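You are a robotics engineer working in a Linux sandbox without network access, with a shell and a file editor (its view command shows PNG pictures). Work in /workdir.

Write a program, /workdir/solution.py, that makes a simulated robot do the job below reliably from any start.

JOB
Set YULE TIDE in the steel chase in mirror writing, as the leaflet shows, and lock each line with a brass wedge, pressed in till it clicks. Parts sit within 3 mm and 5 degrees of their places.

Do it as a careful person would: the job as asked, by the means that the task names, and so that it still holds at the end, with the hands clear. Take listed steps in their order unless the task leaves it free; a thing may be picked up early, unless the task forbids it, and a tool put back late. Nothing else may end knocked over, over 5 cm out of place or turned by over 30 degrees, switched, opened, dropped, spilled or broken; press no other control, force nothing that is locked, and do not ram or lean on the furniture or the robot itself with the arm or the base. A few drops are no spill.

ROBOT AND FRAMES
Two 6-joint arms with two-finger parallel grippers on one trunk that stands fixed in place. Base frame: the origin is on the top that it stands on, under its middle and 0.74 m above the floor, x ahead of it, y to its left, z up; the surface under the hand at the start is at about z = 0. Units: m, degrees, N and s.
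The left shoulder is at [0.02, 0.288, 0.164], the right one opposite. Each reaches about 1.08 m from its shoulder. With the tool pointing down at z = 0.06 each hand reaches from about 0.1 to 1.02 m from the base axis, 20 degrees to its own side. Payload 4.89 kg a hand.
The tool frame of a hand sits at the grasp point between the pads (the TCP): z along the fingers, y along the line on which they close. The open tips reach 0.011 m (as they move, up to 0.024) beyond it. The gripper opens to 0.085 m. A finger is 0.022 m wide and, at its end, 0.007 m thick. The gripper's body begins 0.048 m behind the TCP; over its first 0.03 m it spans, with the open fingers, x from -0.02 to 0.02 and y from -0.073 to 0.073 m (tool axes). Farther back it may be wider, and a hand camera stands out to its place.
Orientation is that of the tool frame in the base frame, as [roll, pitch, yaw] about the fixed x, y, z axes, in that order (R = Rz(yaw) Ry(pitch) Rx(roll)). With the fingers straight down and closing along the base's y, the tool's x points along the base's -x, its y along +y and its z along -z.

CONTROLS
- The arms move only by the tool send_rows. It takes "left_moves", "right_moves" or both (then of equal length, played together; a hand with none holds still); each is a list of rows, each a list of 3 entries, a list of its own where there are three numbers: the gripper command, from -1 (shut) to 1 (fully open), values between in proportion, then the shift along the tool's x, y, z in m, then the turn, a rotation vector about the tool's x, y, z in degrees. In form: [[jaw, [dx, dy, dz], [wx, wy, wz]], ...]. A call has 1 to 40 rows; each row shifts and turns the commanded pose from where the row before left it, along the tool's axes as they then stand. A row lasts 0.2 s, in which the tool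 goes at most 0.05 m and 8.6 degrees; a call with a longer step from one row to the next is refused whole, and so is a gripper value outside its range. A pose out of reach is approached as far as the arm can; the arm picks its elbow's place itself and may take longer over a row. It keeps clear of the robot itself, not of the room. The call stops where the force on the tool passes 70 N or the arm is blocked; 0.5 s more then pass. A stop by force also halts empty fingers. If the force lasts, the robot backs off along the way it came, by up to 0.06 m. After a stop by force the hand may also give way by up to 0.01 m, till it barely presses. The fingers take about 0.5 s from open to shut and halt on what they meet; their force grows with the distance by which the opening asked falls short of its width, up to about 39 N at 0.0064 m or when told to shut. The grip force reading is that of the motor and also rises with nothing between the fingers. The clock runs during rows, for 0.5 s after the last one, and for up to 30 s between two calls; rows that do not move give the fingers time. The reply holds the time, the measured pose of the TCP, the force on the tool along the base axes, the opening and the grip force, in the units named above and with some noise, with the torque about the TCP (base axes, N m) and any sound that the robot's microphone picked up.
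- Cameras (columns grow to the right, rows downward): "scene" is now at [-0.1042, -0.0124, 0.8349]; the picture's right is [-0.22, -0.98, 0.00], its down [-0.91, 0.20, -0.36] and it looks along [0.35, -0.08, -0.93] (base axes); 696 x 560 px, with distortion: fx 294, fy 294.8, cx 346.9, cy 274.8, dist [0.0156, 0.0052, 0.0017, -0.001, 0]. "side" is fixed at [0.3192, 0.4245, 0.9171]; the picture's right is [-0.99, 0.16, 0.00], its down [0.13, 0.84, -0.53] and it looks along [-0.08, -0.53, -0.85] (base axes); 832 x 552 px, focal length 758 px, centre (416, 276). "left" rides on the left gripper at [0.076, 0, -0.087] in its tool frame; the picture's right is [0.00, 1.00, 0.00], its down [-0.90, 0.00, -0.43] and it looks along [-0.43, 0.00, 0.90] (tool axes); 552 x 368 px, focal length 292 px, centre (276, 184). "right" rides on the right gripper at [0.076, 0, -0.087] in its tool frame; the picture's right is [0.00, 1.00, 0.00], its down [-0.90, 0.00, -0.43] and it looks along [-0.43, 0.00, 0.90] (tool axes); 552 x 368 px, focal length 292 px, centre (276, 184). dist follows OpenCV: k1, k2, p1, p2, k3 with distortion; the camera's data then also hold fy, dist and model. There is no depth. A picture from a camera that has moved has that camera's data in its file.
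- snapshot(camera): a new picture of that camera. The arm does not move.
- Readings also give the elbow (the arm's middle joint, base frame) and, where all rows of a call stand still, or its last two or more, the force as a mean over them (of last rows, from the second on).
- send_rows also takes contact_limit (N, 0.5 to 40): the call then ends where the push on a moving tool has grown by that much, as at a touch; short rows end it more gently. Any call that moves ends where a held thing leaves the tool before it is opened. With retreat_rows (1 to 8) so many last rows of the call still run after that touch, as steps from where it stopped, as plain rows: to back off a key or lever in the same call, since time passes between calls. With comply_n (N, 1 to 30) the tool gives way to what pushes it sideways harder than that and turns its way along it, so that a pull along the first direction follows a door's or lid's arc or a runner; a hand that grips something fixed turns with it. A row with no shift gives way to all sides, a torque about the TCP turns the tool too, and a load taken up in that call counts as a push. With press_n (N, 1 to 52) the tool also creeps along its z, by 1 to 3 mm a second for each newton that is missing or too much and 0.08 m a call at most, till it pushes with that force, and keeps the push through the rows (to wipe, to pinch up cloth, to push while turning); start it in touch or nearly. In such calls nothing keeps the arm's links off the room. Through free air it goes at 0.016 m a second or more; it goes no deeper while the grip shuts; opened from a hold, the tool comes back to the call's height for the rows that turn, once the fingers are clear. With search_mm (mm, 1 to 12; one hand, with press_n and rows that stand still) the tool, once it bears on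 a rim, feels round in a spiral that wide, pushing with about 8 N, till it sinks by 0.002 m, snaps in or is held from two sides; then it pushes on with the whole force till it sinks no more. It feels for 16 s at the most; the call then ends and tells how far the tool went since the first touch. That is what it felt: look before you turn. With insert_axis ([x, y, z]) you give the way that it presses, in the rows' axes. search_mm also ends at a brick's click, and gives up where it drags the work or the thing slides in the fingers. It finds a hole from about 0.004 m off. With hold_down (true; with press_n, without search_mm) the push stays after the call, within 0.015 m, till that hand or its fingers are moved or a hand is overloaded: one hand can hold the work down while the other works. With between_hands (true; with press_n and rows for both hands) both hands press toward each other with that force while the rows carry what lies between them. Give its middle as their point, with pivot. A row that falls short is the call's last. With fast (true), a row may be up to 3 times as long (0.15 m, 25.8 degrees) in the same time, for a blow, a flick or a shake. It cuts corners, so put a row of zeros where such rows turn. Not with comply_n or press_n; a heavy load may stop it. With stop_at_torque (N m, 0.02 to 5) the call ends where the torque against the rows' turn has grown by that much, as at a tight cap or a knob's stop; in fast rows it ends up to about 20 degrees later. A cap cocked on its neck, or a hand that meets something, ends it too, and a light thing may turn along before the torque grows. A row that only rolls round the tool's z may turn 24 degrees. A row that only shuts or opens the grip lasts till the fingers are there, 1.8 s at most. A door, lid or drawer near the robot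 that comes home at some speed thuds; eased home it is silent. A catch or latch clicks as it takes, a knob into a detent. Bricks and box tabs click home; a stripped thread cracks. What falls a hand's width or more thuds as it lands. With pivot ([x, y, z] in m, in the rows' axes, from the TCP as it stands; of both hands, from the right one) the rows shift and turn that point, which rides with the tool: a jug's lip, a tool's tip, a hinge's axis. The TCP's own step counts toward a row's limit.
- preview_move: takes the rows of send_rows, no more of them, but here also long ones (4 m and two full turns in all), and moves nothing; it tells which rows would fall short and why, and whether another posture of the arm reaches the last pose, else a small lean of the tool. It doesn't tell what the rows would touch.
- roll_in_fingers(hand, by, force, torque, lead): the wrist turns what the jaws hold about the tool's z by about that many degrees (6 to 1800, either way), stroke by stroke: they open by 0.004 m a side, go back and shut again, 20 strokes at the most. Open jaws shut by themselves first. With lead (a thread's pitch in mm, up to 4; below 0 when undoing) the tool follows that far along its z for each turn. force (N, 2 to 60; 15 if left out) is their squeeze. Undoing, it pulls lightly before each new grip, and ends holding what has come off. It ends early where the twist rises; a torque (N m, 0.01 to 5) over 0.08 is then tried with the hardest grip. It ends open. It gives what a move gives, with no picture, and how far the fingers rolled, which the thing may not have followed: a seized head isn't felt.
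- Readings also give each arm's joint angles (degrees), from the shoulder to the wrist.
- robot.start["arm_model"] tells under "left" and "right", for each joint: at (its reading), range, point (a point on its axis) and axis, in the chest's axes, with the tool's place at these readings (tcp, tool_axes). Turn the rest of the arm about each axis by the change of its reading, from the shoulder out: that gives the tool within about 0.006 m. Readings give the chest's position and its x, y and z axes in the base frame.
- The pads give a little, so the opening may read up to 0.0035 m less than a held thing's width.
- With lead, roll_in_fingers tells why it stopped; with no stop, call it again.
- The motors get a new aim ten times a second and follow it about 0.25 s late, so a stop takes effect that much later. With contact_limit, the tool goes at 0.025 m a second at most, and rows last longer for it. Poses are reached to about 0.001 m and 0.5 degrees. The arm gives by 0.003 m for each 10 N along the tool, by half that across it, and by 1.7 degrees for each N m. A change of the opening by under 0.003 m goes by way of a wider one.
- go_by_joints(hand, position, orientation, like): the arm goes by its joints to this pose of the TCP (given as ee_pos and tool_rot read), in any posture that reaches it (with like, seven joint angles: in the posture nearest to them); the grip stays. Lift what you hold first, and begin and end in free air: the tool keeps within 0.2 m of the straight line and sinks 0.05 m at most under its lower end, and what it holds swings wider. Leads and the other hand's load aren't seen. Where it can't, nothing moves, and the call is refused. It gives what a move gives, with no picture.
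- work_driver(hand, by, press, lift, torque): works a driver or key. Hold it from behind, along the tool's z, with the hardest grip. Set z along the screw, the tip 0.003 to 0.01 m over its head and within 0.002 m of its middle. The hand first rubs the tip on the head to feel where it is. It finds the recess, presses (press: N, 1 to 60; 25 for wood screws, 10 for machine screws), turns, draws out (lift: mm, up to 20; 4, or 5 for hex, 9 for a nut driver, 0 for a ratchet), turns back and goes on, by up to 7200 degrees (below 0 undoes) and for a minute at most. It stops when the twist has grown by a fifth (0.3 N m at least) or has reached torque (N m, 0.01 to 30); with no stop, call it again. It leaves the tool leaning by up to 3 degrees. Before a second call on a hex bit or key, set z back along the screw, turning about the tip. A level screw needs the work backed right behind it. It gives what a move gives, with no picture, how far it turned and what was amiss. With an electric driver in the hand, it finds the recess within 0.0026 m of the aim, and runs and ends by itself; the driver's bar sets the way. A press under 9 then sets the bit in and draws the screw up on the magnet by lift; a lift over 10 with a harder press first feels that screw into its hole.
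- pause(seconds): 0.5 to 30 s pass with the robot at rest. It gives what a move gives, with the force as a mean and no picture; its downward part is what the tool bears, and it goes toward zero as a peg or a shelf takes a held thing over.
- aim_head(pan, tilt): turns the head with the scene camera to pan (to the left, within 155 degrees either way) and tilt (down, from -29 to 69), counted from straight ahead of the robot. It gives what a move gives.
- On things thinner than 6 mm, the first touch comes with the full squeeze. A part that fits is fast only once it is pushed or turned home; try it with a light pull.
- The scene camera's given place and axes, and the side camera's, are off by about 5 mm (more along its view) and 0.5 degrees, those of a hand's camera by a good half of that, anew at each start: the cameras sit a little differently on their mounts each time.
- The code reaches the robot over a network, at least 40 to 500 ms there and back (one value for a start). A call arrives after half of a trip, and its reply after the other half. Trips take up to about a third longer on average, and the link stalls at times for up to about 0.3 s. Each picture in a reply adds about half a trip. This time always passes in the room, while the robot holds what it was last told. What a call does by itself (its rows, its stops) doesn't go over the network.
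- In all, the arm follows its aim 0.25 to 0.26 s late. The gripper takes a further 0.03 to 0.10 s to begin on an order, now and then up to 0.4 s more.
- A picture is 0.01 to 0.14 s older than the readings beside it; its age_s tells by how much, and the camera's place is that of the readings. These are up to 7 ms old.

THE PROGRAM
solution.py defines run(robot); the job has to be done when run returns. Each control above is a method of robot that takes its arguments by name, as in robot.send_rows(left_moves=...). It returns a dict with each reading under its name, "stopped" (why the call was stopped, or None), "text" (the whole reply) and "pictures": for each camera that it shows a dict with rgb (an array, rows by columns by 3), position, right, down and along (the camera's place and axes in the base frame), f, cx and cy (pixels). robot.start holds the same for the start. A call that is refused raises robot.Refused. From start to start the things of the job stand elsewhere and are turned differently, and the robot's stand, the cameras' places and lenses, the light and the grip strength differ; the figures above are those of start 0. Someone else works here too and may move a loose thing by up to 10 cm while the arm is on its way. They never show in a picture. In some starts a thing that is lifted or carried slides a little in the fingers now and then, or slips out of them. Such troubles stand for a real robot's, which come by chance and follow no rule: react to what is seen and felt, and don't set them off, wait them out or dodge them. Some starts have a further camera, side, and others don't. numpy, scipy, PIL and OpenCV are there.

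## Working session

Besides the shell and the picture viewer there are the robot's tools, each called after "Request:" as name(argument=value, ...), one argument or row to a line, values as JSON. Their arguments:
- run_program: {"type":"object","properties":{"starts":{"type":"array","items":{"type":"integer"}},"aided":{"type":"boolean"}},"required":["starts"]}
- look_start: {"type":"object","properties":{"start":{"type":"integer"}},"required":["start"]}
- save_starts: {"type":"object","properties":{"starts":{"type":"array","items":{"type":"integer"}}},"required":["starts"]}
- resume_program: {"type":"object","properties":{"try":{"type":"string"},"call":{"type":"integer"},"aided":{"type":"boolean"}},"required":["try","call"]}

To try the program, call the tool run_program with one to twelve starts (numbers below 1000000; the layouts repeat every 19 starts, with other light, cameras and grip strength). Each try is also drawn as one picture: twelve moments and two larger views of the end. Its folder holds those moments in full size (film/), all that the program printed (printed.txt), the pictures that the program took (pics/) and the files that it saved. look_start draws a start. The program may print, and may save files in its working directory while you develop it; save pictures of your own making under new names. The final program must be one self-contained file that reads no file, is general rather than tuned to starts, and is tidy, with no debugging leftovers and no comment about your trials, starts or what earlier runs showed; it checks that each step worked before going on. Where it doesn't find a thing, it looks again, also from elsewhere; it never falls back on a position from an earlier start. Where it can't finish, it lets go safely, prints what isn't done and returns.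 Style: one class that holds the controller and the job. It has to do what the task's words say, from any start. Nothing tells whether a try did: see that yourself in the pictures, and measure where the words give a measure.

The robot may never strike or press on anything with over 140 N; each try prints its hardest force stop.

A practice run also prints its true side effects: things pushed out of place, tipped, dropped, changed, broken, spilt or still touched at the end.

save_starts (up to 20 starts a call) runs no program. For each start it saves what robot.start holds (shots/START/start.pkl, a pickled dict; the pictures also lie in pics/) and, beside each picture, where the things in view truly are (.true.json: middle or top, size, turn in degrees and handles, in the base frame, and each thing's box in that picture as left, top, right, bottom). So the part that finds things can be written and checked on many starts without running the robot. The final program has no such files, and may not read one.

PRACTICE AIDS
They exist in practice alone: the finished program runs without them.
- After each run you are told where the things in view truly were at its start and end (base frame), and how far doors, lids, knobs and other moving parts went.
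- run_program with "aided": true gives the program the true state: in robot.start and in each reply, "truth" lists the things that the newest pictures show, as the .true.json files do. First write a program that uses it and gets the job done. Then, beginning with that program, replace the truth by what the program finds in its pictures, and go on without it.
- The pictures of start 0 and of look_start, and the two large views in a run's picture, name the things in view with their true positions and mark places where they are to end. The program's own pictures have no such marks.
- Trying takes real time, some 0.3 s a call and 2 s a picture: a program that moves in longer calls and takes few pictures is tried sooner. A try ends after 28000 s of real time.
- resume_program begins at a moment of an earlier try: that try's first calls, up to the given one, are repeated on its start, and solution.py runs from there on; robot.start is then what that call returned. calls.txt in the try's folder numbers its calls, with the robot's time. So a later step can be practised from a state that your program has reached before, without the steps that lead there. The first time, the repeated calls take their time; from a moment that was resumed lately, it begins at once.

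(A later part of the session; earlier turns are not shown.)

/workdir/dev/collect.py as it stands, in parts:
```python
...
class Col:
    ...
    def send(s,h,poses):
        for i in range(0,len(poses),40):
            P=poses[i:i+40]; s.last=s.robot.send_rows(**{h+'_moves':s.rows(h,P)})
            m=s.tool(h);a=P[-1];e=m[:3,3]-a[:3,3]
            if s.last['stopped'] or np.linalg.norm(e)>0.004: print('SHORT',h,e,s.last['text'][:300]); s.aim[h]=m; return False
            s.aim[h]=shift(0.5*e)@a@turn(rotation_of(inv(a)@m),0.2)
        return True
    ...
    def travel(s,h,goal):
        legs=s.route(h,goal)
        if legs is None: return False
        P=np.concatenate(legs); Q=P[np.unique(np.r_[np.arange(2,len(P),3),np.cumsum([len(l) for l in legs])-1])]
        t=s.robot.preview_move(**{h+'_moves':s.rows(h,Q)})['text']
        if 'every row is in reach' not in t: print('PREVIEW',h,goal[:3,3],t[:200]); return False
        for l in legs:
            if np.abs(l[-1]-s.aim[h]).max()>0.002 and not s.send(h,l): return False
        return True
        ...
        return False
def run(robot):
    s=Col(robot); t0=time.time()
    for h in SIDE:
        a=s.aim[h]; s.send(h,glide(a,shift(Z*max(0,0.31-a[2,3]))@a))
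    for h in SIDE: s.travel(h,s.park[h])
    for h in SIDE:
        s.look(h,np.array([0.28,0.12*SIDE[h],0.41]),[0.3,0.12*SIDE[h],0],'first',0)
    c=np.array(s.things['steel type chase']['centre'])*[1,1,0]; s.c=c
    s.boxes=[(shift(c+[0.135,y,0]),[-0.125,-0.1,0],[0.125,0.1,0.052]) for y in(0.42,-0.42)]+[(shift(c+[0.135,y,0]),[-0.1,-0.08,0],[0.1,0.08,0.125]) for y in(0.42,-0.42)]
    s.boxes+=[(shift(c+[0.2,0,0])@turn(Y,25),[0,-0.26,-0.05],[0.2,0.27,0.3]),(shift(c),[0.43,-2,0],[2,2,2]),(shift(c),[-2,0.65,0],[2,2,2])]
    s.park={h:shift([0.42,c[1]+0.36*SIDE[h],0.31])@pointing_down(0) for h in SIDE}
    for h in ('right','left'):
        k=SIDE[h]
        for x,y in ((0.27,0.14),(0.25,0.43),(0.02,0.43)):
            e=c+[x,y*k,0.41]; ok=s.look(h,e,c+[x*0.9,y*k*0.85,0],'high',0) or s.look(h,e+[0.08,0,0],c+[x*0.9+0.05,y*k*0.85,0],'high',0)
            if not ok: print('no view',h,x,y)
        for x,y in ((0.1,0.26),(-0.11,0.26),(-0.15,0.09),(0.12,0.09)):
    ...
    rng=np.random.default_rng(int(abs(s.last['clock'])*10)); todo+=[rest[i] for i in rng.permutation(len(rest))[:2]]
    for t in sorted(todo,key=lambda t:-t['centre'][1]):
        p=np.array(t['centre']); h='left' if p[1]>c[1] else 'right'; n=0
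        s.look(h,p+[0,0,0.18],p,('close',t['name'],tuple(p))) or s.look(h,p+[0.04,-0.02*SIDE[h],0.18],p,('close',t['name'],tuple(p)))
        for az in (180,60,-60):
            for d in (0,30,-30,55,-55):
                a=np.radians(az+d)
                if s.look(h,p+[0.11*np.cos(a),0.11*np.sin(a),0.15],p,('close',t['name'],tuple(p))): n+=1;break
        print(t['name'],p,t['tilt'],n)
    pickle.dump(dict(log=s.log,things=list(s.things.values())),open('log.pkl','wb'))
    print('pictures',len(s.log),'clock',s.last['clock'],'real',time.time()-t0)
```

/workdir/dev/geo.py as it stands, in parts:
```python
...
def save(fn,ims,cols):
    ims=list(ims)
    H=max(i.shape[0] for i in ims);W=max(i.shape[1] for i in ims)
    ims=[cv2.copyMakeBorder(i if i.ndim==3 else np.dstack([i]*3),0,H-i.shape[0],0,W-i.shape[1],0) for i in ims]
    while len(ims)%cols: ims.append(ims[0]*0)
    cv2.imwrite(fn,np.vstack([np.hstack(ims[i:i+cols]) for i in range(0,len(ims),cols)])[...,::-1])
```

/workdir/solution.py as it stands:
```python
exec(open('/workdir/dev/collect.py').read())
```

```bash
cd /workdir/dev && python - <<'E'
s=open('collect.py').read()
s=s.replace("""    c=np.array(s.things['steel type chase']['centre'])*[1,1,0]; s.c=c
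""","""    c=[np.array(s.things[n]['centre'])*[1,1,0]-d for n,d in (('steel type chase',[0,0,0]),('type project board',[0.045,0,0]),('letter f block',[0.05,-0.15,0]),('letter p block',[-0.04,0.15,0]),('letter v block',[0.13,-0.23,0])) if n in s.things][0]; s.c=c
""")
s=s.replace("things=list(s.things.values()))","things=list(s.things.values()),c=c)")
open('collect.py','w').write(s)
E
python - <<'E'
from geo import *
D=pickle.load(open('../runs/009_start0/log.pkl','rb'));L=D['log']
print([(i,l['h'][0],l['tag'] if isinstance(l['tag'],str) else l['tag'][1][6:9]) for i,l in enumerate(L)])
save('../tmp/a.png',[cv2.resize(l['pic']['rgb'][::-1,::-1],None,fx=.7,fy=.7,interpolation=cv2.INTER_AREA) for l in L[:22]],5)
E
```

```text
[(0, 'l', 'first'), (1, 'r', 'first'), (2, 'r', 'high'), (3, 'r', 'high'), (4, 'r', 'high'), (5, 'r', 'low'), (6, 'r', 'low'), (7, 'r', 'low'), (8, 'r', 'low'), (9, 'r', 'cal'), (10, 'r', 'cal'), (11, 'r', 'cal'), (12, 'l', 'high'), (13, 'l', 'high'), (14, 'l', 'high'), (15, 'l', 'low'), (16, 'l', 'low'), (17, 'l', 'low'), (18, 'l', 'low'), (19, 'l', 'cal'), (20, 'l', 'cal'), (21, 'l', 'cal'), (22, 'l', ' y '), (23, 'l', ' y '), (24, 'l', ' y '), (25, 'l', ' i '), (26, 'l', ' i '), (27, 'l', ' i '), (28, 'l', ' i '), (29, 'r', ' l '), (30, 'r', ' l '), (31, 'r', ' l '), (32, 'r', ' l '), (33, 'r', ' f '), (34, 'r', ' f '), (35, 'r', ' f '), (36, 'r', ' f '), (37, 'r', 'wed'), (38, 'r', 'wed'), (39, 'r', 'wed'), (40, 'r', 'wed'), (41, 'r', ' e '), (42, 'r', ' e '), (43, 'r', ' e '), (44, 'r', 'wed'), (45, 'r', 'wed')]
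```

View /workdir/tmp/a.png

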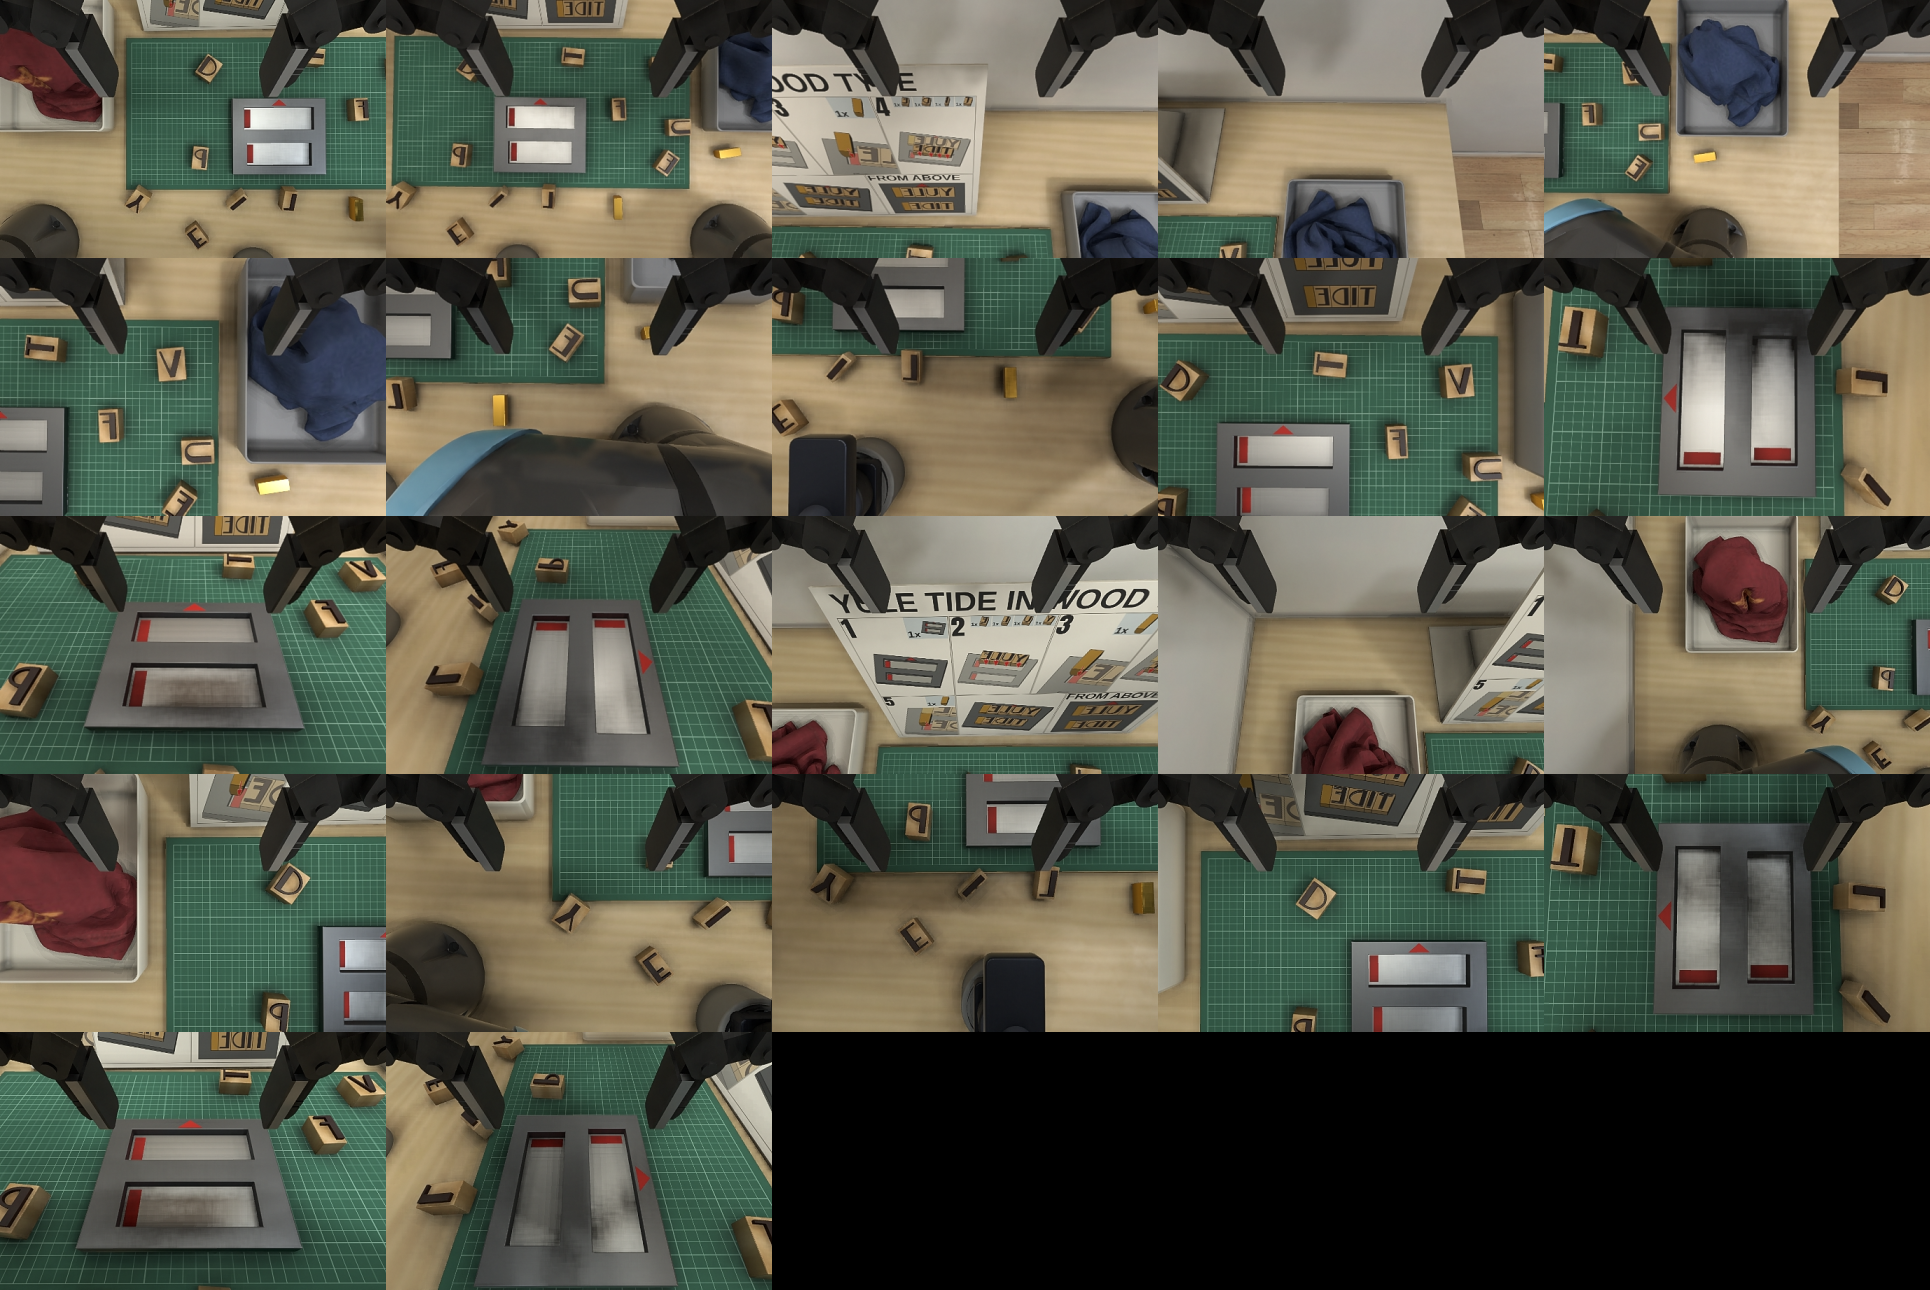

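Request:
run_program(
  starts=[1,2,3,4,5,6,7,8,9],
  aided=true,
)

```text
start 1: the program ran to its end; ended at 152 s after 134 calls; force stops 0; side effects: none; picture: runs/010_start1/film.png
truly, at the start (base frame, m): letter y block middle [0.443, 0.052, 0.021], turned 94.0 degrees; letter u block middle [0.127, -0.086, 0.012], turned -178.0 degrees; letter l block middle [0.225, 0.346, 0.021], turned 142.0 degrees; letter e block middle [0.29, -0.022, 0.021], turned 1.0 degrees; letter t block middle [0.152, 0.007, 0.012], turned 41.0 degrees; letter i block middle [0.328, 0.215, 0.021], turned -91.0 degrees; letter d block middle [0.184, 0.192, 0.012], turned 112.0 degrees; letter e block middle [0.464, 0.145, 0.021], turned -115.0 degrees; brass wedge middle [0.282, -0.131, 0.019], turned 91.0 degrees; brass wedge middle [0.2, 0.078, 0.015], turned -120.0 degrees; type leaflet middle [0.625, 0.105, 0.133], turned -90.0 degrees; red t-shirt middle [0.45, 0.529, 0.039]; letter v block middle [0.45, -0.125, 0.021], turned -85.0 degrees; white shirt tray middle [0.455, 0.525, 0.025], turned -90.0 degrees; letter f block middle [0.37, -0.045, 0.021], turned -87.0 degrees; blue t-shirt middle [0.459, -0.31, 0.038]
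truly, at the end (base frame, m): letter y block middle [0.443, 0.052, 0.021], turned 94.0 degrees; letter u block middle [0.127, -0.086, 0.012], turned -178.0 degrees; letter l block middle [0.225, 0.346, 0.021], turned 142.0 degrees; letter e block middle [0.29, -0.022, 0.021], turned 1.0 degrees; letter t block middle [0.152, 0.007, 0.012], turned 41.0 degrees; letter i block middle [0.328, 0.215, 0.021], turned -91.0 degrees; letter d block middle [0.184, 0.192, 0.012], turned 112.0 degrees; letter e block middle [0.464, 0.145, 0.021], turned -115.0 degrees; brass wedge middle [0.282, -0.131, 0.019], turned 91.0 degrees; brass wedge middle [0.2, 0.078, 0.015], turned -120.0 degrees; letter f block middle [0.37, -0.045, 0.021], turned -87.0 degrees; letter v block middle [0.45, -0.125, 0.021], turned -85.0 degrees; blue t-shirt middle [0.459, -0.31, 0.038]; steel type chase middle [0.32, 0.105, 0.016], turned -90.0 degrees; grey shirt tray middle [0.455, -0.315, 0.025], turned -90.0 degrees; type project board middle [0.365, 0.105, 0.005], turned -90.0 degrees
SHORT right [-0.0114 -0.003  -0.0028] clock: 16.1
left_ee_pos: [0.4196, 0.4661, 0.3104]
left_tool_rot: [179.9, 0.0, -179.8]
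left_wrist_force: [0.6, -0.1, -0.4]
left_ft_torque: [0.04, 0.02, 0.01]
left_gripper_width: 0.0852
left_grasp_force: 0.1
left_joint angles: [-28.9, -21.4, 0.0, 112.4, 91.1, 90.1, -28.7]
left_elbow: [-0.0716, 0.3392,
SHORT right [-0.0038  0.0008  0.0012] clock: 25.0
left_ee_pos: [0.4196, 0.4662, 0.3103]
left_tool_rot: [179.9, 0.1, -179.8]
left_wrist_force: [0.7, 0.8, -0.9]
left_ft_torque: [0.0, 0.01, -0.01]
left_gripper_width: 0.0852
left_grasp_force: 0.0
left_joint angles: [-28.9, -21.4, 0.0, 112.5, 91.2, 90.1, -28.7]
left_elbow: [-0.0716, 0.3392, 
PREVIEW left [0.2487 0.3295 0.1152] left hand would fall short: row 4, 5, 6, 7, 8 (row 4: the arm would meet the robot's body; short by 0.001 m and 4.0 degrees; another posture of the arm reaches the last pose)
letter l block [0.225 0.346 0.021] 0 2
brass wedge [0.2   0.078 0.015] 16 3
letter e block [ 0.29  -0.022  0.021] 0 3
brass wedge [ 0.282 -0.131  0.019] 0 3
pictures 37 clock 151.8 real 152.8772656917572

start 2: the program ran to its end; ended at 196 s after 159 calls; force stops 0; side effects: none; picture: runs/010_start2/film.png
truly, at the start (base frame, m): letter y block middle [0.15, -0.042, 0.012], turned 95.0 degrees; letter u block middle [0.432, -0.06, 0.021], turned 52.0 degrees; letter l block middle [0.358, 0.266, 0.021], turned 96.0 degrees; letter e block middle [0.472, 0.179, 0.021], turned 84.0 degrees; letter t block middle [0.279, -0.264, 0.021], turned 66.0 degrees; letter i block middle [0.195, 0.176, 0.007], turned 21.0 degrees; letter d block middle [0.258, 0.305, 0.02], turned -166.0 degrees; letter e block middle [0.346, 0.193, 0.021], turned 2.0 degrees; brass wedge middle [0.486, -0.013, 0.019], turned 171.0 degrees; brass wedge middle [0.243, -0.187, 0.019], turned -110.0 degrees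; type leaflet middle [0.625, 0.005, 0.133], turned -90.0 degrees; red t-shirt middle [0.45, 0.429, 0.039]; white shirt tray middle [0.455, 0.425, 0.025], turned -90.0 degrees; letter v block middle [0.45, -0.225, 0.021], turned -85.0 degrees; letter f block middle [0.37, -0.145, 0.021], turned -87.0 degrees; type project board middle [0.365, 0.005, 0.005], turned -90.0 degrees
truly, at the end (base frame, m): letter y block middle [0.15, -0.042, 0.012], turned 95.0 degrees; letter u block middle [0.432, -0.06, 0.021], turned 52.0 degrees; letter l block middle [0.358, 0.266, 0.021], turned 96.0 degrees; letter e block middle [0.472, 0.179, 0.021], turned 84.0 degrees; letter t block middle [0.279, -0.264, 0.021], turned 66.0 degrees; letter i block middle [0.195, 0.176, 0.007], turned 21.0 degrees; letter d block middle [0.24, 0.387, 0.012], turned -155.0 degrees; letter e block middle [0.346, 0.193, 0.021], turned 2.0 degrees; brass wedge middle [0.486, -0.013, 0.019], turned 171.0 degrees; brass wedge middle [0.243, -0.187, 0.019], turned -110.0 degrees; letter v block middle [0.45, -0.225, 0.021], turned -85.0 degrees; letter f block middle [0.37, -0.145, 0.021], turned -87.0 degrees; blue t-shirt middle [0.459, -0.41, 0.038]; grey shirt tray middle [0.455, -0.415, 0.025], turned -90.0 degrees; type project board middle [0.365, 0.005, 0.005], turned -90.0 degrees; red t-shirt middle [0.45, 0.429, 0.039]
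SHORT left [-0.0031 -0.0019  0.0024] clock: 6.6
left_ee_pos: [0.309, 0.1181, 0.3014]
left_tool_rot: [179.5, -24.9, -179.7]
left_wrist_force: [0.5, 0.1, -0.3]
left_ft_torque: [0.01, -0.03, -0.01]
left_gripper_width: 0.0852
left_grasp_force: 0.1
left_joint angles: [24.0, -5.2, 0.0, 99.2, 70.8, 80.4, 22.3]
left_elbow: [0.0208, 0.4279, 0.5
PREVIEW left [0.2624 0.3126 0.1142] left hand would fall short: row 7, 8, 9, 10, 11 (row 7: the arm would meet the robot's body; short by 0.001 m and 4.0 degrees; another posture of the arm reaches the last pose)
PREVIEW left [0.2624 0.2974 0.1142] left hand would fall short: row 2, 3, 4, 5, 6, 7, 8, 9, 10, 11, 12, 13 (row 2: the arm would meet the robot's body; short by 0.003 m and 15.0 degrees; another posture of the arm reaches the last pose)
SHORT left [ 0.0027 -0.0025 -0.0016] clock: 90.9
left_ee_pos: [0.2442, 0.2788, 0.1984]
left_tool_rot: [-179.8, 20.1, -44.7]
left_wrist_force: [0.2, 0.8, 0.4]
left_ft_torque: [0.0, -0.02, 0.01]
left_gripper_width: 0.0852
left_grasp_force: 0.1
left_joint angles: [14.3, -27.0, 0.0, 129.8, 85.4, 100.1, 151.1]
left_elbow: [-0.1281, 0.4605, 
letter d block [0.258 0.305 0.02 ] 22 2
letter e block [0.472 0.179 0.021] 0 3
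letter i block [0.195 0.176 0.007] 90 3
brass wedge [ 0.486 -0.013  0.019] 0 3
brass wedge [ 0.243 -0.187  0.019] 0 3
letter v block [ 0.45  -0.225  0.021] 0 3
pictures 45 clock 196.3 real 187.4517467021942

start 3: the program ran to its end; ended at 188 s after 162 calls; force stops 0; side effects: none; picture: runs/010_start3/film.png
truly, at the start (base frame, m): letter y block middle [0.206, 0.263, 0.018], turned 178.0 degrees; letter u block middle [0.467, -0.088, 0.021], turned 47.0 degrees; letter l block middle [0.294, 0.293, 0.021], turned -52.0 degrees; letter e block middle [0.482, 0.012, 0.021], turned 52.0 degrees; letter t block middle [0.183, -0.11, 0.012], turned 179.0 degrees; letter i block middle [0.202, 0.138, 0.017], turned -132.0 degrees; letter d block middle [0.411, 0.201, 0.021], turned -112.0 degrees; letter e block middle [0.559, 0.265, 0.012], turned -10.0 degrees; brass wedge middle [0.21, 0.02, 0.017], turned 94.0 degrees; brass wedge middle [0.269, -0.271, 0.019], turned -37.0 degrees; red t-shirt middle [0.45, 0.429, 0.039]; type leaflet middle [0.625, 0.005, 0.133], turned -90.0 degrees; white shirt tray middle [0.455, 0.425, 0.025], turned -90.0 degrees; type project board middle [0.365, 0.005, 0.005], turned -90.0 degrees; letter f block middle [0.37, -0.145, 0.021], turned -87.0 degrees; steel type chase middle [0.32, 0.005, 0.016], turned -90.0 degrees
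truly, at the end (base frame, m): letter y block middle [0.206, 0.263, 0.018], turned 178.0 degrees; letter u block middle [0.467, -0.088, 0.021], turned 47.0 degrees; letter l block middle [0.294, 0.293, 0.021], turned -52.0 degrees; letter e block middle [0.482, 0.012, 0.021], turned 52.0 degrees; letter t block middle [0.183, -0.11, 0.012], turned 179.0 degrees; letter i block middle [0.202, 0.138, 0.017], turned -132.0 degrees; letter d block middle [0.411, 0.201, 0.021], turned -112.0 degrees; letter e block middle [0.559, 0.265, 0.012], turned -10.0 degrees; brass wedge middle [0.21, 0.02, 0.017], turned 94.0 degrees; brass wedge middle [0.269, -0.271, 0.019], turned -37.0 degrees; letter f block middle [0.37, -0.145, 0.021], turned -87.0 degrees; letter v block middle [0.45, -0.225, 0.021], turned -85.0 degrees; blue t-shirt middle [0.459, -0.41, 0.038]; grey shirt tray middle [0.455, -0.415, 0.025], turned -90.0 degrees; red t-shirt middle [0.45, 0.429, 0.039]; steel type chase middle [0.32, 0.005, 0.016], turned -90.0 degrees
47  0.0025] clock: 17.1
left_ee_pos: [0.4207, 0.3656, 0.3082]
left_tool_rot: [179.6, 0.1, -179.6]
left_wrist_force: [-1.0, 0.3, 0.0]
left_ft_torque: [0.01, -0.02, 0.0]
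left_gripper_width: 0.0852
left_grasp_force: 0.1
left_joint angles: [-12.7, -21.1, 0.0, 112.6, 91.7, 90.4, -12.4]
left_elbow: [-0.0891, 0.3793, 
SHORT right [ 0.0016 -0.0041 -0.0019] clock: 21.2
left_ee_pos: [0.4207, 0.3655, 0.3082]
left_tool_rot: [179.6, 0.0, -179.7]
left_wrist_force: [0.3, 0.4, 0.8]
left_ft_torque: [0.0, 0.01, 0.0]
left_gripper_width: 0.0852
left_grasp_force: 0.0
left_joint angles: [-12.7, -21.1, 0.0, 112.6, 91.7, 90.4, -12.4]
left_elbow: [-0.0863, 0.378, 0.56
SHORT left [0.0002 0.0038 0.003 ] clock: 49.9
left_ee_pos: [0.6299, 0.4388, 0.3141]
left_tool_rot: [179.7, -9.9, -179.9]
left_wrist_force: [-0.8, 0.5, -0.6]
left_ft_torque: [0.01, 0.0, -0.02]
left_gripper_width: 0.0852
left_grasp_force: 0.0
left_joint angles: [-14.3, 14.5, 0.0, 76.4, 81.4, 92.7, -14.0]
left_elbow: [0.1647, 0.4421, 0
SHORT left [ 0.0008  0.001  -0.0048] clock: 53.9
left_ee_pos: [0.3729, 0.436, 0.2942]
left_tool_rot: [-180.0, -24.8, -179.8]
left_wrist_force: [0.5, 0.7, -0.5]
left_ft_torque: [0.02, -0.01, 0.02]
left_gripper_width: 0.0852
left_grasp_force: 0.1
left_joint angles: [-21.1, -12.3, 0.0, 106.0, 70.4, 98.6, -19.2]
left_elbow: [-0.0226, 0.380
SHORT left [-0.0015 -0.0039  0.0011] clock: 57.2
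left_ee_pos: [0.4506, 0.2611, 0.1801]
left_tool_rot: [179.9, -25.4, 179.7]
left_wrist_force: [0.8, -0.4, -0.2]
left_ft_torque: [0.0, -0.03, 0.02]
left_gripper_width: 0.0852
left_grasp_force: 0.0
left_joint angles: [3.0, 6.4, 0.0, 105.3, 86.3, 89.0, 2.4]
left_elbow: [0.1056, 0.4117, 0.588
SHORT left [ 0.004   0.0011 -0.0009] clock: 62.2
left_ee_pos: [0.2061, 0.0961, 0.1781]
left_tool_rot: [179.9, -24.8, 179.8]
left_wrist_force: [0.4, 0.5, -0.2]
left_ft_torque: [0.01, -0.02, -0.02]
left_gripper_width: 0.0852
left_grasp_force: 0.1
left_joint angles: [33.5, -9.5, 0.0, 121.9, 91.2, 76.8, 30.8]
left_elbow: [-0.0034, 0.4548, 
PREVIEW left [0.2136 0.2674 0.1122] left hand would fall short: row 5, 6, 7, 8, 9 (row 5: the arm would meet the robot's body; short by 0.001 m and 4.0 degrees; another posture of the arm reaches the last pose)
letter y block [0.206 0.263 0.018] 28 2
letter i block [0.202 0.138 0.017] 19 3
brass wedge [0.21  0.02  0.017] 25 3
letter t block [ 0.183 -0.11   0.012] 0 3
letter v block [ 0.45  -0.225  0.021] 0 3
brass wedge [ 0.269 -0.271  0.019] 0 3
pictures 45 clock 188.0 real 176.04659605026245

start 4: the program ran to its end; ended at 226 s after 156 calls; force stops 0; side effects: none; picture: runs/010_start4/film.png
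truly, at the start (base frame, m): letter y block middle [0.244, 0.228, 0.021], turned -108.0 degrees; letter u block middle [0.161, -0.123, 0.021], turned -63.0 degrees; letter l block middle [0.116, -0.017, 0.021], turned -22.0 degrees; letter e block middle [0.374, 0.089, 0.021], turned -25.0 degrees; letter t block middle [0.094, -0.201, 0.012], turned 5.0 degrees; letter i block middle [0.107, 0.041, 0.018], turned 104.0 degrees; letter d block middle [0.422, 0.28, 0.019], turned 65.0 degrees; letter e block middle [0.356, 0.177, 0.021], turned -120.0 degrees; brass wedge middle [0.106, -0.105, 0.01], turned 3.0 degrees; brass wedge middle [0.325, -0.304, 0.008], turned -90.0 degrees; type leaflet middle [0.525, 0.005, 0.133], turned -90.0 degrees; red t-shirt middle [0.35, 0.429, 0.039]; white shirt tray middle [0.355, 0.425, 0.025], turned -90.0 degrees; letter v block middle [0.35, -0.225, 0.021], turned -85.0 degrees; letter f block middle [0.27, -0.145, 0.021], turned -87.0 degrees; letter p block middle [0.18, 0.155, 0.021], turned -96.0 degrees
truly, at the end (base frame, m): letter y block middle [0.244, 0.228, 0.021], turned -108.0 degrees; letter u block middle [0.161, -0.123, 0.021], turned -63.0 degrees; letter l block middle [0.116, -0.017, 0.021], turned -22.0 degrees; letter e block middle [0.374, 0.089, 0.021], turned -25.0 degrees; letter t block middle [0.094, -0.201, 0.012], turned 5.0 degrees; letter i block middle [0.107, 0.041, 0.018], turned 104.0 degrees; letter d block middle [0.422, 0.28, 0.019], turned 65.0 degrees; letter e block middle [0.356, 0.177, 0.021], turned -120.0 degrees; brass wedge middle [0.106, -0.105, 0.01], turned 3.0 degrees; brass wedge middle [0.325, -0.304, 0.008], turned -90.0 degrees; letter v block middle [0.35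, -0.225, 0.021], turned -85.0 degrees; letter f block middle [0.27, -0.145, 0.021], turned -87.0 degrees; blue t-shirt middle [0.359, -0.41, 0.038]; grey shirt tray middle [0.355, -0.416, 0.025], turned -90.0 degrees; red t-shirt middle [0.35, 0.429, 0.039]; type project board middle [0.265, 0.005, 0.005], turned -90.0 degrees
SHORT left [ 0.0013 -0.0022  0.004 ] clock: 60.3
left_ee_pos: [0.2734, 0.4328, 0.303]
left_tool_rot: [179.9, -24.7, -179.9]
left_wrist_force: [0.0, 0.1, -0.4]
left_ft_torque: [0.02, 0.02, -0.01]
left_gripper_width: 0.0851
left_grasp_force: 0.0
left_joint angles: [-27.5, -27.9, 0.0, 114.8, 64.8, 101.2, -25.2]
left_elbow: [-0.1115, 0.320
letter d block [0.422 0.28  0.019] 19 3
letter y block [0.244 0.228 0.021] 0 3
letter i block [0.107 0.041 0.018] 21 3
brass wedge [ 0.106 -0.105  0.01 ] 0 3
PREVIEW right [ 0.1024 -0.2106  0.1062] right hand would fall short: row 12, 13, 14 (row 12: the arm would meet the robot's body; short by 0.001 m and 16.0 degrees; another posture of the arm reaches the last pose)
letter t block [ 0.094 -0.201  0.012] 0 2
brass wedge [ 0.325 -0.304  0.008] 90 3
pictures 45 clock 225.7 real 194.91143417358398

start 5: the program ran to its end; ended at 178 s after 139 calls; force stops 0; side effects: none; picture: runs/010_start5/film.png
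truly, at the start (base frame, m): letter y block middle [0.182, 0.126, 0.012], turned 82.0 degrees; letter u block middle [0.225, -0.187, 0.021], turned 73.0 degrees; letter l block middle [0.183, 0.177, 0.012], turned -61.0 degrees; letter e block middle [0.273, -0.271, 0.012], turned -116.0 degrees; letter t block middle [0.303, -0.066, 0.021], turned -99.0 degrees; letter i block middle [0.439, 0.063, 0.021], turned 17.0 degrees; letter d block middle [0.435, 0.146, 0.021], turned -98.0 degrees; letter e block middle [0.246, 0.374, 0.012], turned 54.0 degrees; brass wedge middle [0.496, -0.019, 0.019], turned -149.0 degrees; brass wedge middle [0.179, 0.004, 0.01], turned 104.0 degrees; type leaflet middle [0.625, 0.055, 0.133], turned -90.0 degrees; letter v block middle [0.45, -0.175, 0.021], turned -85.0 degrees; red t-shirt middle [0.45, 0.479, 0.039]; letter f block middle [0.37, -0.095, 0.021], turned -87.0 degrees; white shirt tray middle [0.455, 0.475, 0.025], turned -90.0 degrees; blue t-shirt middle [0.459, -0.36, 0.038]
truly, at the end (base frame, m): letter y block middle [0.182, 0.126, 0.012], turned 82.0 degrees; letter u block middle [0.225, -0.187, 0.021], turned 73.0 degrees; letter l block middle [0.183, 0.177, 0.012], turned -61.0 degrees; letter e block middle [0.273, -0.271, 0.012], turned -116.0 degrees; letter t block middle [0.303, -0.066, 0.021], turned -99.0 degrees; letter i block middle [0.439, 0.063, 0.021], turned 17.0 degrees; letter d block middle [0.435, 0.146, 0.021], turned -98.0 degrees; letter e block middle [0.246, 0.374, 0.012], turned 54.0 degrees; brass wedge middle [0.496, -0.019, 0.019], turned -149.0 degrees; brass wedge middle [0.179, 0.004, 0.01], turned 104.0 degrees; blue t-shirt middle [0.459, -0.36, 0.038]; grey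 shirt tray middle [0.455, -0.365, 0.025], turned -90.0 degrees; letter v block middle [0.45, -0.175, 0.021], turned -85.0 degrees; letter f block middle [0.37, -0.095, 0.021], turned -87.0 degrees; red t-shirt middle [0.45, 0.479, 0.039]; white shirt tray middle [0.455, 0.475, 0.025], turned -90.0 degrees
letter e block [0.246 0.374 0.012] 0 2
letter l block [0.183 0.177 0.012] 90 3
brass wedge [0.179 0.004 0.01 ] 0 3
brass wedge [ 0.496 -0.019  0.019] 0 3
letter e block [ 0.273 -0.271  0.012] 0 3
pictures 41 clock 177.9 real 171.67611575126648

start 6: the program ran to its end; ended at 177 s after 139 calls; force stops 0; side effects: none; picture: runs/010_start6/film.png
truly, at the start (base frame, m): letter y block middle [0.503, 0.332, 0.021], turned -175.0 degrees; letter u block middle [0.126, -0.081, 0.012], turned -29.0 degrees; letter l block middle [0.182, 0.132, 0.012], turned -20.0 degrees; letter e block middle [0.488, 0.058, 0.021], turned -153.0 degrees; letter t block middle [0.126, -0.153, 0.012], turned -101.0 degrees; letter i block middle [0.216, 0.032, 0.021], turned -175.0 degrees; letter d block middle [0.455, 0.213, 0.021], turned -82.0 degrees; letter e block middle [0.462, 0.269, 0.021], turned -2.0 degrees; brass wedge middle [0.427, 0.064, 0.019], turned 102.0 degrees; brass wedge middle [0.335, -0.171, 0.019], turned -73.0 degrees; type leaflet middle [0.625, 0.055, 0.133], turned -90.0 degrees; letter v block middle [0.45, -0.175, 0.021], turned -85.0 degrees; letter f block middle [0.37, -0.095, 0.021], turned -87.0 degrees; type project board middle [0.365, 0.055, 0.005], turned -90.0 degrees; red t-shirt middle [0.45, 0.479, 0.039]; steel type chase middle [0.32, 0.055, 0.016], turned -90.0 degrees
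truly, at the end (base frame, m): letter y block middle [0.503, 0.332, 0.021], turned -175.0 degrees; letter u block middle [0.126, -0.081, 0.012], turned -29.0 degrees; letter l block middle [0.182, 0.132, 0.012], turned -20.0 degrees; letter e block middle [0.488, 0.058, 0.021], turned -153.0 degrees; letter t block middle [0.126, -0.153, 0.012], turned -101.0 degrees; letter i block middle [0.216, 0.032, 0.021], turned -175.0 degrees; letter d block middle [0.455, 0.213, 0.021], turned -82.0 degrees; letter e block middle [0.462, 0.269, 0.021], turned -2.0 degrees; brass wedge middle [0.427, 0.064, 0.019], turned 102.0 degrees; brass wedge middle [0.335, -0.171, 0.019], turned -73.0 degrees; letter f block middle [0.37, -0.095, 0.021], turned -87.0 degrees; letter v block middle [0.45, -0.175, 0.021], turned -85.0 degrees; blue t-shirt middle [0.459, -0.36, 0.038]; grey shirt tray middle [0.455, -0.365, 0.025], turned -90.0 degrees; steel type chase middle [0.32, 0.055, 0.016], turned -90.0 degrees; type project board middle [0.365, 0.055, 0.005], turned -90.0 degrees

left_tool_rot: [-179.8, -0.1, -179.9]
left_wrist_force: [0.4, 0.0, 0.2]
left_ft_torque: [-0.01, 0.0, 0.0]
left_gripper_width: 0.0852
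left_grasp_force: 0.1
left_joint angles: [-20.7, -21.7, 0.0, 112.7, 90.8, 89.9, -20.6]
left_elbow: [-0.0867, 0.358, 0
SHORT right [-0.0006 -0.0012 -0.0061] clock: 35.6
left_ee_pos: [0.4199, 0.4122, 0.3096]
left_tool_rot: [-179.9, -0.1, -179.9]
left_wrist_force: [0.0, -0.5, -0.3]
left_ft_torque: [-0.01, -0.01, -0.02]
left_gripper_width: 0.0852
left_grasp_force: 0.0
left_joint angles: [-20.7, -21.7, 0.0, 112.7, 90.9, 89.9, -20.6]
left_elbow: [-0.0867, 0.
SHORT right [-0.0017  0.0002  0.0038] clock: 41.5
left_ee_pos: [0.4199, 0.4122, 0.3096]
left_tool_rot: [-179.9, -0.1, -179.9]
left_wrist_force: [-0.2, 0.0, 0.2]
left_ft_torque: [-0.01, 0.01, -0.01]
left_gripper_width: 0.0852
left_grasp_force: 0.0
left_joint angles: [-20.7, -21.7, 0.0, 112.7, 90.9, 89.9, -20.6]
left_elbow: [-0.0867, 0.35
no cal right -90
SHORT left [0.0002 0.0054 0.0016] clock: 56.3
left_ee_pos: [0.6499, 0.2004, 0.3127]
left_tool_rot: [-179.9, -10.1, -179.9]
left_wrist_force: [0.8, -0.8, -0.6]
left_ft_torque: [0.0, 0.0, 0.01]
left_gripper_width: 0.0852
left_grasp_force: 0.0
left_joint angles: [7.5, 22.9, 0.0, 65.3, 78.2, 88.5, 7.5]
left_elbow: [0.224, 0.3873, 0.5547
SHORT left [ 0.0023 -0.002  -0.0054] clock: 62.0
left_ee_pos: [0.632, 0.483, 0.3057]
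left_tool_rot: [179.9, -10.0, 179.6]
left_wrist_force: [0.3, 0.0, 0.5]
left_ft_torque: [0.0, -0.01, 0.0]
left_gripper_width: 0.0852
left_grasp_force: 0.0
left_joint angles: [-18.3, 15.3, 0.0, 76.7, 82.5, 93.2, -18.5]
left_elbow: [0.1677, 0.4495, 0.5749
SHORT left [ 0.0009 -0.0002  0.0043] clock: 71.1
left_ee_pos: [0.243, 0.3148, 0.1833]
left_tool_rot: [180.0, -24.8, -179.7]
left_wrist_force: [-0.1, -0.2, -0.5]
left_ft_torque: [-0.02, 0.01, 0.0]
left_gripper_width: 0.0852
left_grasp_force: 0.0
left_joint angles: [-6.0, -28.0, 0.0, 131.9, 79.3, 92.4, -5.2]
left_elbow: [-0.1379, 0.3914,
SHORT left [-0.005  -0.0012  0.0021] clock: 74.7
left_ee_pos: [0.1971, 0.1438, 0.1811]
left_tool_rot: [179.9, -25.0, 179.6]
left_wrist_force: [-0.2, -0.3, 0.0]
left_ft_torque: [0.0, -0.03, 0.0]
left_gripper_width: 0.0852
left_grasp_force: 0.0
left_joint angles: [27.8, -16.4, 0.0, 126.2, 87.2, 78.9, 25.1]
left_elbow: [-0.0475, 0.4721, 0
letter d block [0.455 0.213 0.021] 0 3
brass wedge [0.427 0.064 0.019] 0 3
letter f block [ 0.37  -0.095  0.021] 0 3
brass wedge [ 0.335 -0.171  0.019] 0 3
pictures 37 clock 177.1 real 158.99336338043213

start 7: the program ran to its end; ended at 205 s after 168 calls; force stops 0; side effects: none; picture: runs/010_start7/film.png
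truly, at the start (base frame, m): letter y block middle [0.268, 0.208, 0.021], turned 87.0 degrees; letter u block middle [0.275, -0.369, 0.012], turned 157.0 degrees; letter l block middle [0.203, 0.029, 0.018], turned -48.0 degrees; letter e block middle [0.496, 0.025, 0.021], turned -170.0 degrees; letter t block middle [0.189, 0.162, 0.015], turned 138.0 degrees; letter i block middle [0.332, 0.214, 0.021], turned 95.0 degrees; letter d block middle [0.424, 0.184, 0.021], turned 2.0 degrees; letter e block middle [0.188, 0.262, 0.014], turned -143.0 degrees; brass wedge middle [0.352, -0.258, 0.019], turned 55.0 degrees; brass wedge middle [0.184, -0.1, 0.01], turned 164.0 degrees; type leaflet middle [0.633, -0.007, 0.133], turned -90.0 degrees; red t-shirt middle [0.45, 0.429, 0.039]; white shirt tray middle [0.455, 0.425, 0.025], turned -90.0 degrees; letter v block middle [0.45, -0.225, 0.021], turned -85.0 degrees; letter f block middle [0.37, -0.145, 0.021], turned -87.0 degrees; type project board middle [0.365, 0.005, 0.005], turned -90.0 degrees
truly, at the end (base frame, m): letter y block middle [0.268, 0.208, 0.021], turned 87.0 degrees; letter u block middle [0.275, -0.369, 0.012], turned 157.0 degrees; letter l block middle [0.203, 0.029, 0.018], turned -48.0 degrees; letter e block middle [0.496, 0.025, 0.021], turned -170.0 degrees; letter t block middle [0.189, 0.162, 0.015], turned 138.0 degrees; letter i block middle [0.332, 0.214, 0.021], turned 95.0 degrees; letter d block middle [0.424, 0.184, 0.021], turned 2.0 degrees; letter e block middle [0.188, 0.262, 0.014], turned -143.0 degrees; brass wedge middle [0.352, -0.258, 0.019], turned 55.0 degrees; brass wedge middle [0.184, -0.1, 0.01], turned 164.0 degrees; letter v block middle [0.45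, -0.225, 0.021], turned -85.0 degrees; letter f block middle [0.37, -0.145, 0.021], turned -87.0 degrees; blue t-shirt middle [0.459, -0.41, 0.038]; grey shirt tray middle [0.455, -0.415, 0.025], turned -90.0 degrees; red t-shirt middle [0.45, 0.429, 0.039]; steel type chase middle [0.32, 0.005, 0.016], turned -90.0 degrees
letter e block [0.188 0.262 0.014] 90 2
letter y block [0.268 0.208 0.021] 0 3
letter t block [0.189 0.162 0.015] 19 3
letter l block [0.203 0.029 0.018] 17 3
brass wedge [ 0.184 -0.1    0.01 ] 0 3
letter f block [ 0.37  -0.145  0.021] 0 3
brass wedge [ 0.352 -0.258  0.019] 0 3
pictures 49 clock 204.9 real 199.03788685798645

start 8: the program ran to its end; ended at 197 s after 156 calls; force stops 0; side effects: none; picture: runs/010_start8/film.png
truly, at the start (base frame, m): letter y block middle [0.434, -0.05, 0.021], turned -83.0 degrees; letter u block middle [0.24, -0.314, 0.021], turned -159.0 degrees; letter l block middle [0.197, -0.167, 0.012], turned -166.0 degrees; letter e block middle [0.428, -0.225, 0.021], turned 173.0 degrees; letter t block middle [0.207, 0.053, 0.018], turned -98.0 degrees; letter i block middle [0.468, 0.143, 0.021], turned 159.0 degrees; letter d block middle [0.203, 0.151, 0.018], turned -30.0 degrees; letter e block middle [0.392, 0.146, 0.021], turned 79.0 degrees; brass wedge middle [0.444, -0.13, 0.019], turned -26.0 degrees; brass wedge middle [0.217, -0.409, 0.008], turned 83.0 degrees; type leaflet middle [0.625, -0.095, 0.133], turned -90.0 degrees; letter v block middle [0.45, -0.325, 0.021], turned -85.0 degrees; letter f block middle [0.37, -0.245, 0.021], turned -87.0 degrees; red t-shirt middle [0.45, 0.329, 0.039]; blue t-shirt middle [0.459, -0.51, 0.038]; white shirt tray middle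 [0.455, 0.325, 0.025], turned -90.0 degrees
truly, at the end (base frame, m): letter y block middle [0.434, -0.05, 0.021], turned -83.0 degrees; letter u block middle [0.24, -0.314, 0.021], turned -159.0 degrees; letter l block middle [0.197, -0.167, 0.012], turned -166.0 degrees; letter e block middle [0.428, -0.225, 0.021], turned 173.0 degrees; letter t block middle [0.207, 0.053, 0.018], turned -98.0 degrees; letter i block middle [0.468, 0.143, 0.021], turned 159.0 degrees; letter d block middle [0.203, 0.151, 0.018], turned -30.0 degrees; letter e block middle [0.392, 0.146, 0.021], turned 79.0 degrees; brass wedge middle [0.444, -0.13, 0.019], turned -26.0 degrees; brass wedge middle [0.217, -0.409, 0.008], turned 83.0 degrees; letter f block middle [0.37, -0.245, 0.021], turned -87.0 degrees; letter v block middle [0.45, -0.325, 0.021], turned -85.0 degrees; blue t-shirt middle [0.459, -0.51, 0.038]; grey shirt tray middle [0.455, -0.515, 0.025], turned -90.0 degrees; red t-shirt middle [0.45, 0.329, 0.039]; steel type chase middle [0.32, -0.095, 0.016], turned -90.0 degrees
SHORT right [-0.0138  0.0003 -0.0026] clock: 18.6
left_ee_pos: [0.4211, 0.2637, 0.3091]
left_tool_rot: [-180.0, -0.1, -179.9]
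left_wrist_force: [0.7, 0.4, -0.1]
left_ft_torque: [-0.01, 0.0, 0.0]
left_gripper_width: 0.0852
left_grasp_force: 0.0
left_joint angles: [3.5, -16.6, 0.0, 109.5, 92.9, 90.0, 3.5]
left_elbow: [-0.0618, 0.4199, 0.5
letter d block [0.203 0.151 0.018] 16 3
letter i block [0.468 0.143 0.021] 0 3
SHORT left [ 0.0092  0.0588 -0.0107] clock: 124.2
left_ee_pos: [0.2074, 0.1118, 0.1015]
left_tool_rot: [-178.7, -9.6, -93.2]
left_wrist_force: [0.0, 1.2, 0.8]
left_ft_torque: [-0.01, 0.01, -0.03]
left_gripper_width: 0.0852
left_grasp_force: 0.1
left_joint angles: [35.5, -19.1, 0.0, 146.2, 133.4, 82.6, 122.8]
left_elbow: [-0.0608, 0.496
SHORT left [ 0.0135  0.0204 -0.0106] clock: 126.1
left_ee_pos: [0.2082, 0.0996, 0.1016]
left_tool_rot: [-178.3, -9.3, -93.9]
left_wrist_force: [-0.2, 0.4, -1.0]
left_ft_torque: [-0.02, 0.0, 0.01]
left_gripper_width: 0.0852
left_grasp_force: 0.1
left_joint angles: [37.8, -16.6, 0.0, 144.8, 134.8, 83.3, 124.4]
left_elbow: [-0.0415, 0.487
letter t block [0.207 0.053 0.018] 20 3
brass wedge [ 0.444 -0.13   0.019] 0 3
letter l block [ 0.197 -0.167  0.012] 0 3
PREVIEW right [ 0.2111 -0.354   0.1022] right hand would fall short: row 8, 9, 10, 11, 12, 13 (row 8: the arm would meet the robot's body; short by 0.002 m and 7.0 degrees; another posture of the arm reaches the last pose)
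PREVIEW right [ 0.2254 -0.3994  0.1022] right hand would fall short: row 10, 11, 12, 13 (row 10: the arm would meet the robot's body; short by 0.001 m and 16.0 degrees; another posture of the arm reaches the last pose)
brass wedge [ 0.217 -0.409  0.008] 90 1
pictures 44 clock 196.2 real 184.12909293174744

start 9: the program ran to its end; ended at 229 s after 149 calls; force stops 0; side effects: none; picture: runs/010_start9/film.png
truly, at the start (base frame, m): letter y block middle [0.434, -0.028, 0.021], turned 16.0 degrees; letter u block middle [0.41, -0.14, 0.021], turned -134.0 degrees; letter l block middle [0.153, -0.017, 0.018], turned -111.0 degrees; letter e block middle [0.415, -0.195, 0.021], turned -95.0 degrees; letter t block middle [0.142, -0.174, 0.012], turned -21.0 degrees; letter i block middle [0.151, 0.213, 0.012], turned 13.0 degrees; letter d block middle [0.432, 0.12, 0.021], turned 85.0 degrees; letter e block middle [0.167, 0.122, 0.021], turned -167.0 degrees; brass wedge middle [0.159, -0.268, 0.017], turned -60.0 degrees; brass wedge middle [0.309, -0.352, 0.008], turned 90.0 degrees; type leaflet middle [0.578, -0.033, 0.133], turned -90.0 degrees; letter v block middle [0.4, -0.275, 0.021], turned -85.0 degrees; blue t-shirt middle [0.409, -0.46, 0.038]; letter f block middle [0.32, -0.195, 0.021], turned -87.0 degrees; grey shirt tray middle [0.405, -0.466, 0.025], turned -90.0 degrees; red t-shirt middle [0.4, 0.379, 0.039]
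truly, at the end (base frame, m): letter y block middle [0.434, -0.028, 0.021], turned 16.0 degrees; letter u block middle [0.41, -0.14, 0.021], turned -134.0 degrees; letter l block middle [0.153, -0.017, 0.018], turned -111.0 degrees; letter e block middle [0.415, -0.195, 0.021], turned -95.0 degrees; letter t block middle [0.142, -0.174, 0.012], turned -21.0 degrees; letter i block middle [0.151, 0.213, 0.012], turned 13.0 degrees; letter d block middle [0.432, 0.12, 0.021], turned 85.0 degrees; letter e block middle [0.167, 0.122, 0.021], turned -167.0 degrees; brass wedge middle [0.159, -0.268, 0.017], turned -60.0 degrees; brass wedge middle [0.309, -0.352, 0.008], turned 90.0 degrees; letter v block middle [0.4, -0.275, 0.021], turned -85.0 degrees; blue t-shirt middle [0.409, -0.46, 0.038]; grey shirt tray middle [0.405, -0.466, 0.025], turned -90.0 degrees; letter f block middle [0.32, -0.195, 0.021], turned -87.0 degrees; red t-shirt middle [0.4, 0.379, 0.039]; white shirt tray middle [0.405, 0.375, 0.025], turned -90.0 degrees
SHORT left [ 0.0085 -0.0142 -0.0011] clock: 97.3
left_ee_pos: [0.184, 0.1593, 0.1051]
left_tool_rot: [-179.8, 19.3, -150.0]
left_wrist_force: [-0.3, 0.9, -0.3]
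left_ft_torque: [-0.02, -0.01, -0.03]
left_gripper_width: 0.0851
left_grasp_force: 0.0
left_joint angles: [53.7, -19.1, 0.0, 146.2, 129.5, 109.1, 83.2]
left_elbow: [-0.0303, 0.5
SHORT left [ 0.0227 -0.0652 -0.001 ] clock: 101.8
left_ee_pos: [0.1821, 0.1574, 0.1052]
left_tool_rot: [173.4, 14.2, 172.7]
left_wrist_force: [-0.7, -1.0, -0.3]
left_ft_torque: [0.01, 0.02, -0.03]
left_gripper_width: 0.0851
left_grasp_force: 0.1
left_joint angles: [50.4, -22.3, 0.0, 148.1, 131.8, 104.5, 43.2]
left_elbow: [-0.0473, 0.53
SHORT left [ 0.019  -0.0497 -0.0024] clock: 104.5
left_ee_pos: [0.1819, 0.1467, 0.1038]
left_tool_rot: [172.5, 12.3, 165.9]
left_wrist_force: [0.3, -0.1, -0.4]
left_ft_torque: [0.02, 0.0, 0.0]
left_gripper_width: 0.0851
left_grasp_force: 0.1
left_joint angles: [50.9, -20.3, 0.0, 146.8, 131.8, 103.4, 37.0]
left_elbow: [-0.0403, 0.5289, 
letter i block [0.151 0.213 0.012] 0 3
letter l block [ 0.153 -0.017  0.018] 16 3
letter y block [ 0.434 -0.028  0.021] 0 3
brass wedge [ 0.159 -0.268  0.017] 24 2
PREVIEW right [ 0.309  -0.3199  0.077 ] right hand would fall short: row 2, 3, 4, 5 (row 2: the arm would meet the robot's body; short by 0.003 m and 5.0 degrees; another posture of the arm reaches the last pose)
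PREVIEW right [ 0.309  -0.2923  0.0891] right hand would fall short: row 2, 3, 4, 5, 6, 7, 8, 9, 10, 11, 12, 13 (row 2: the arm would meet the robot's body; short by 0.006 m and 12.0 degrees; another posture of the arm reaches the last pose
brass wedge [ 0.309 -0.352  0.008] 90 2
pictures 40 clock 228.4 real 199.29450345039368
```

```bash
cd /workdir/dev && cat > logged.py <<'E'
import pickle
class Logged:
    """dev only: records every call"""
    def __init__(s,robot):
        s._r=robot; s.start=robot.start; s.Refused=robot.Refused; s.calls=[('start',{},{k:v for k,v in robot.start.items() if k!='pictures'})]
    def __getattr__(s,n):
        f=getattr(s._r,n)
        def g(**kw):
            r=f(**kw); s.calls.append((n,kw,r if n=='snapshot' else {k:v for k,v in r.items() if k!='pictures'})); return r
        return g
    def save(s): pickle.dump(s.calls,open('calls.pkl','wb'))
E
python - <<'E'
s=open('collect.py').read()
s=s.replace("def run(robot):\n","def run(robot):\n    sys.path.insert(0,'/workdir/dev'); from logged import Logged; robot=Logged(robot)\n")
s=s.replace("    print('pictures'","    robot.save(); print('pictures'")
s=s.replace("print('SHORT',h,e,s.last['text'][:300]); s.aim[h]=m; return False","print('SHORT',h,e,len(s.robot.calls)-1); s.aim[h]=m; return np.linalg.norm(e)<0.015")
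s=s.replace("print('PREVIEW',h,goal[:3,3],t[:200])","print('PREVIEW',h,len(s.robot.calls)-1)")
s=s.replace("        print(t['name'],p,t['tilt'],n)\n","")
open('collect.py','w').write(s)
E
python - <<'E'
import pickle
d=pickle.load(open('/workdir/shots/1/start.pkl','rb'))
for j in d['arm_model']['right']['joints'] if 'joints' in d['arm_model']['right'] else d['arm_model']['right']: print(j)
E
```

```text
at
range
point
axis
slides
tcp
tool_axes
```

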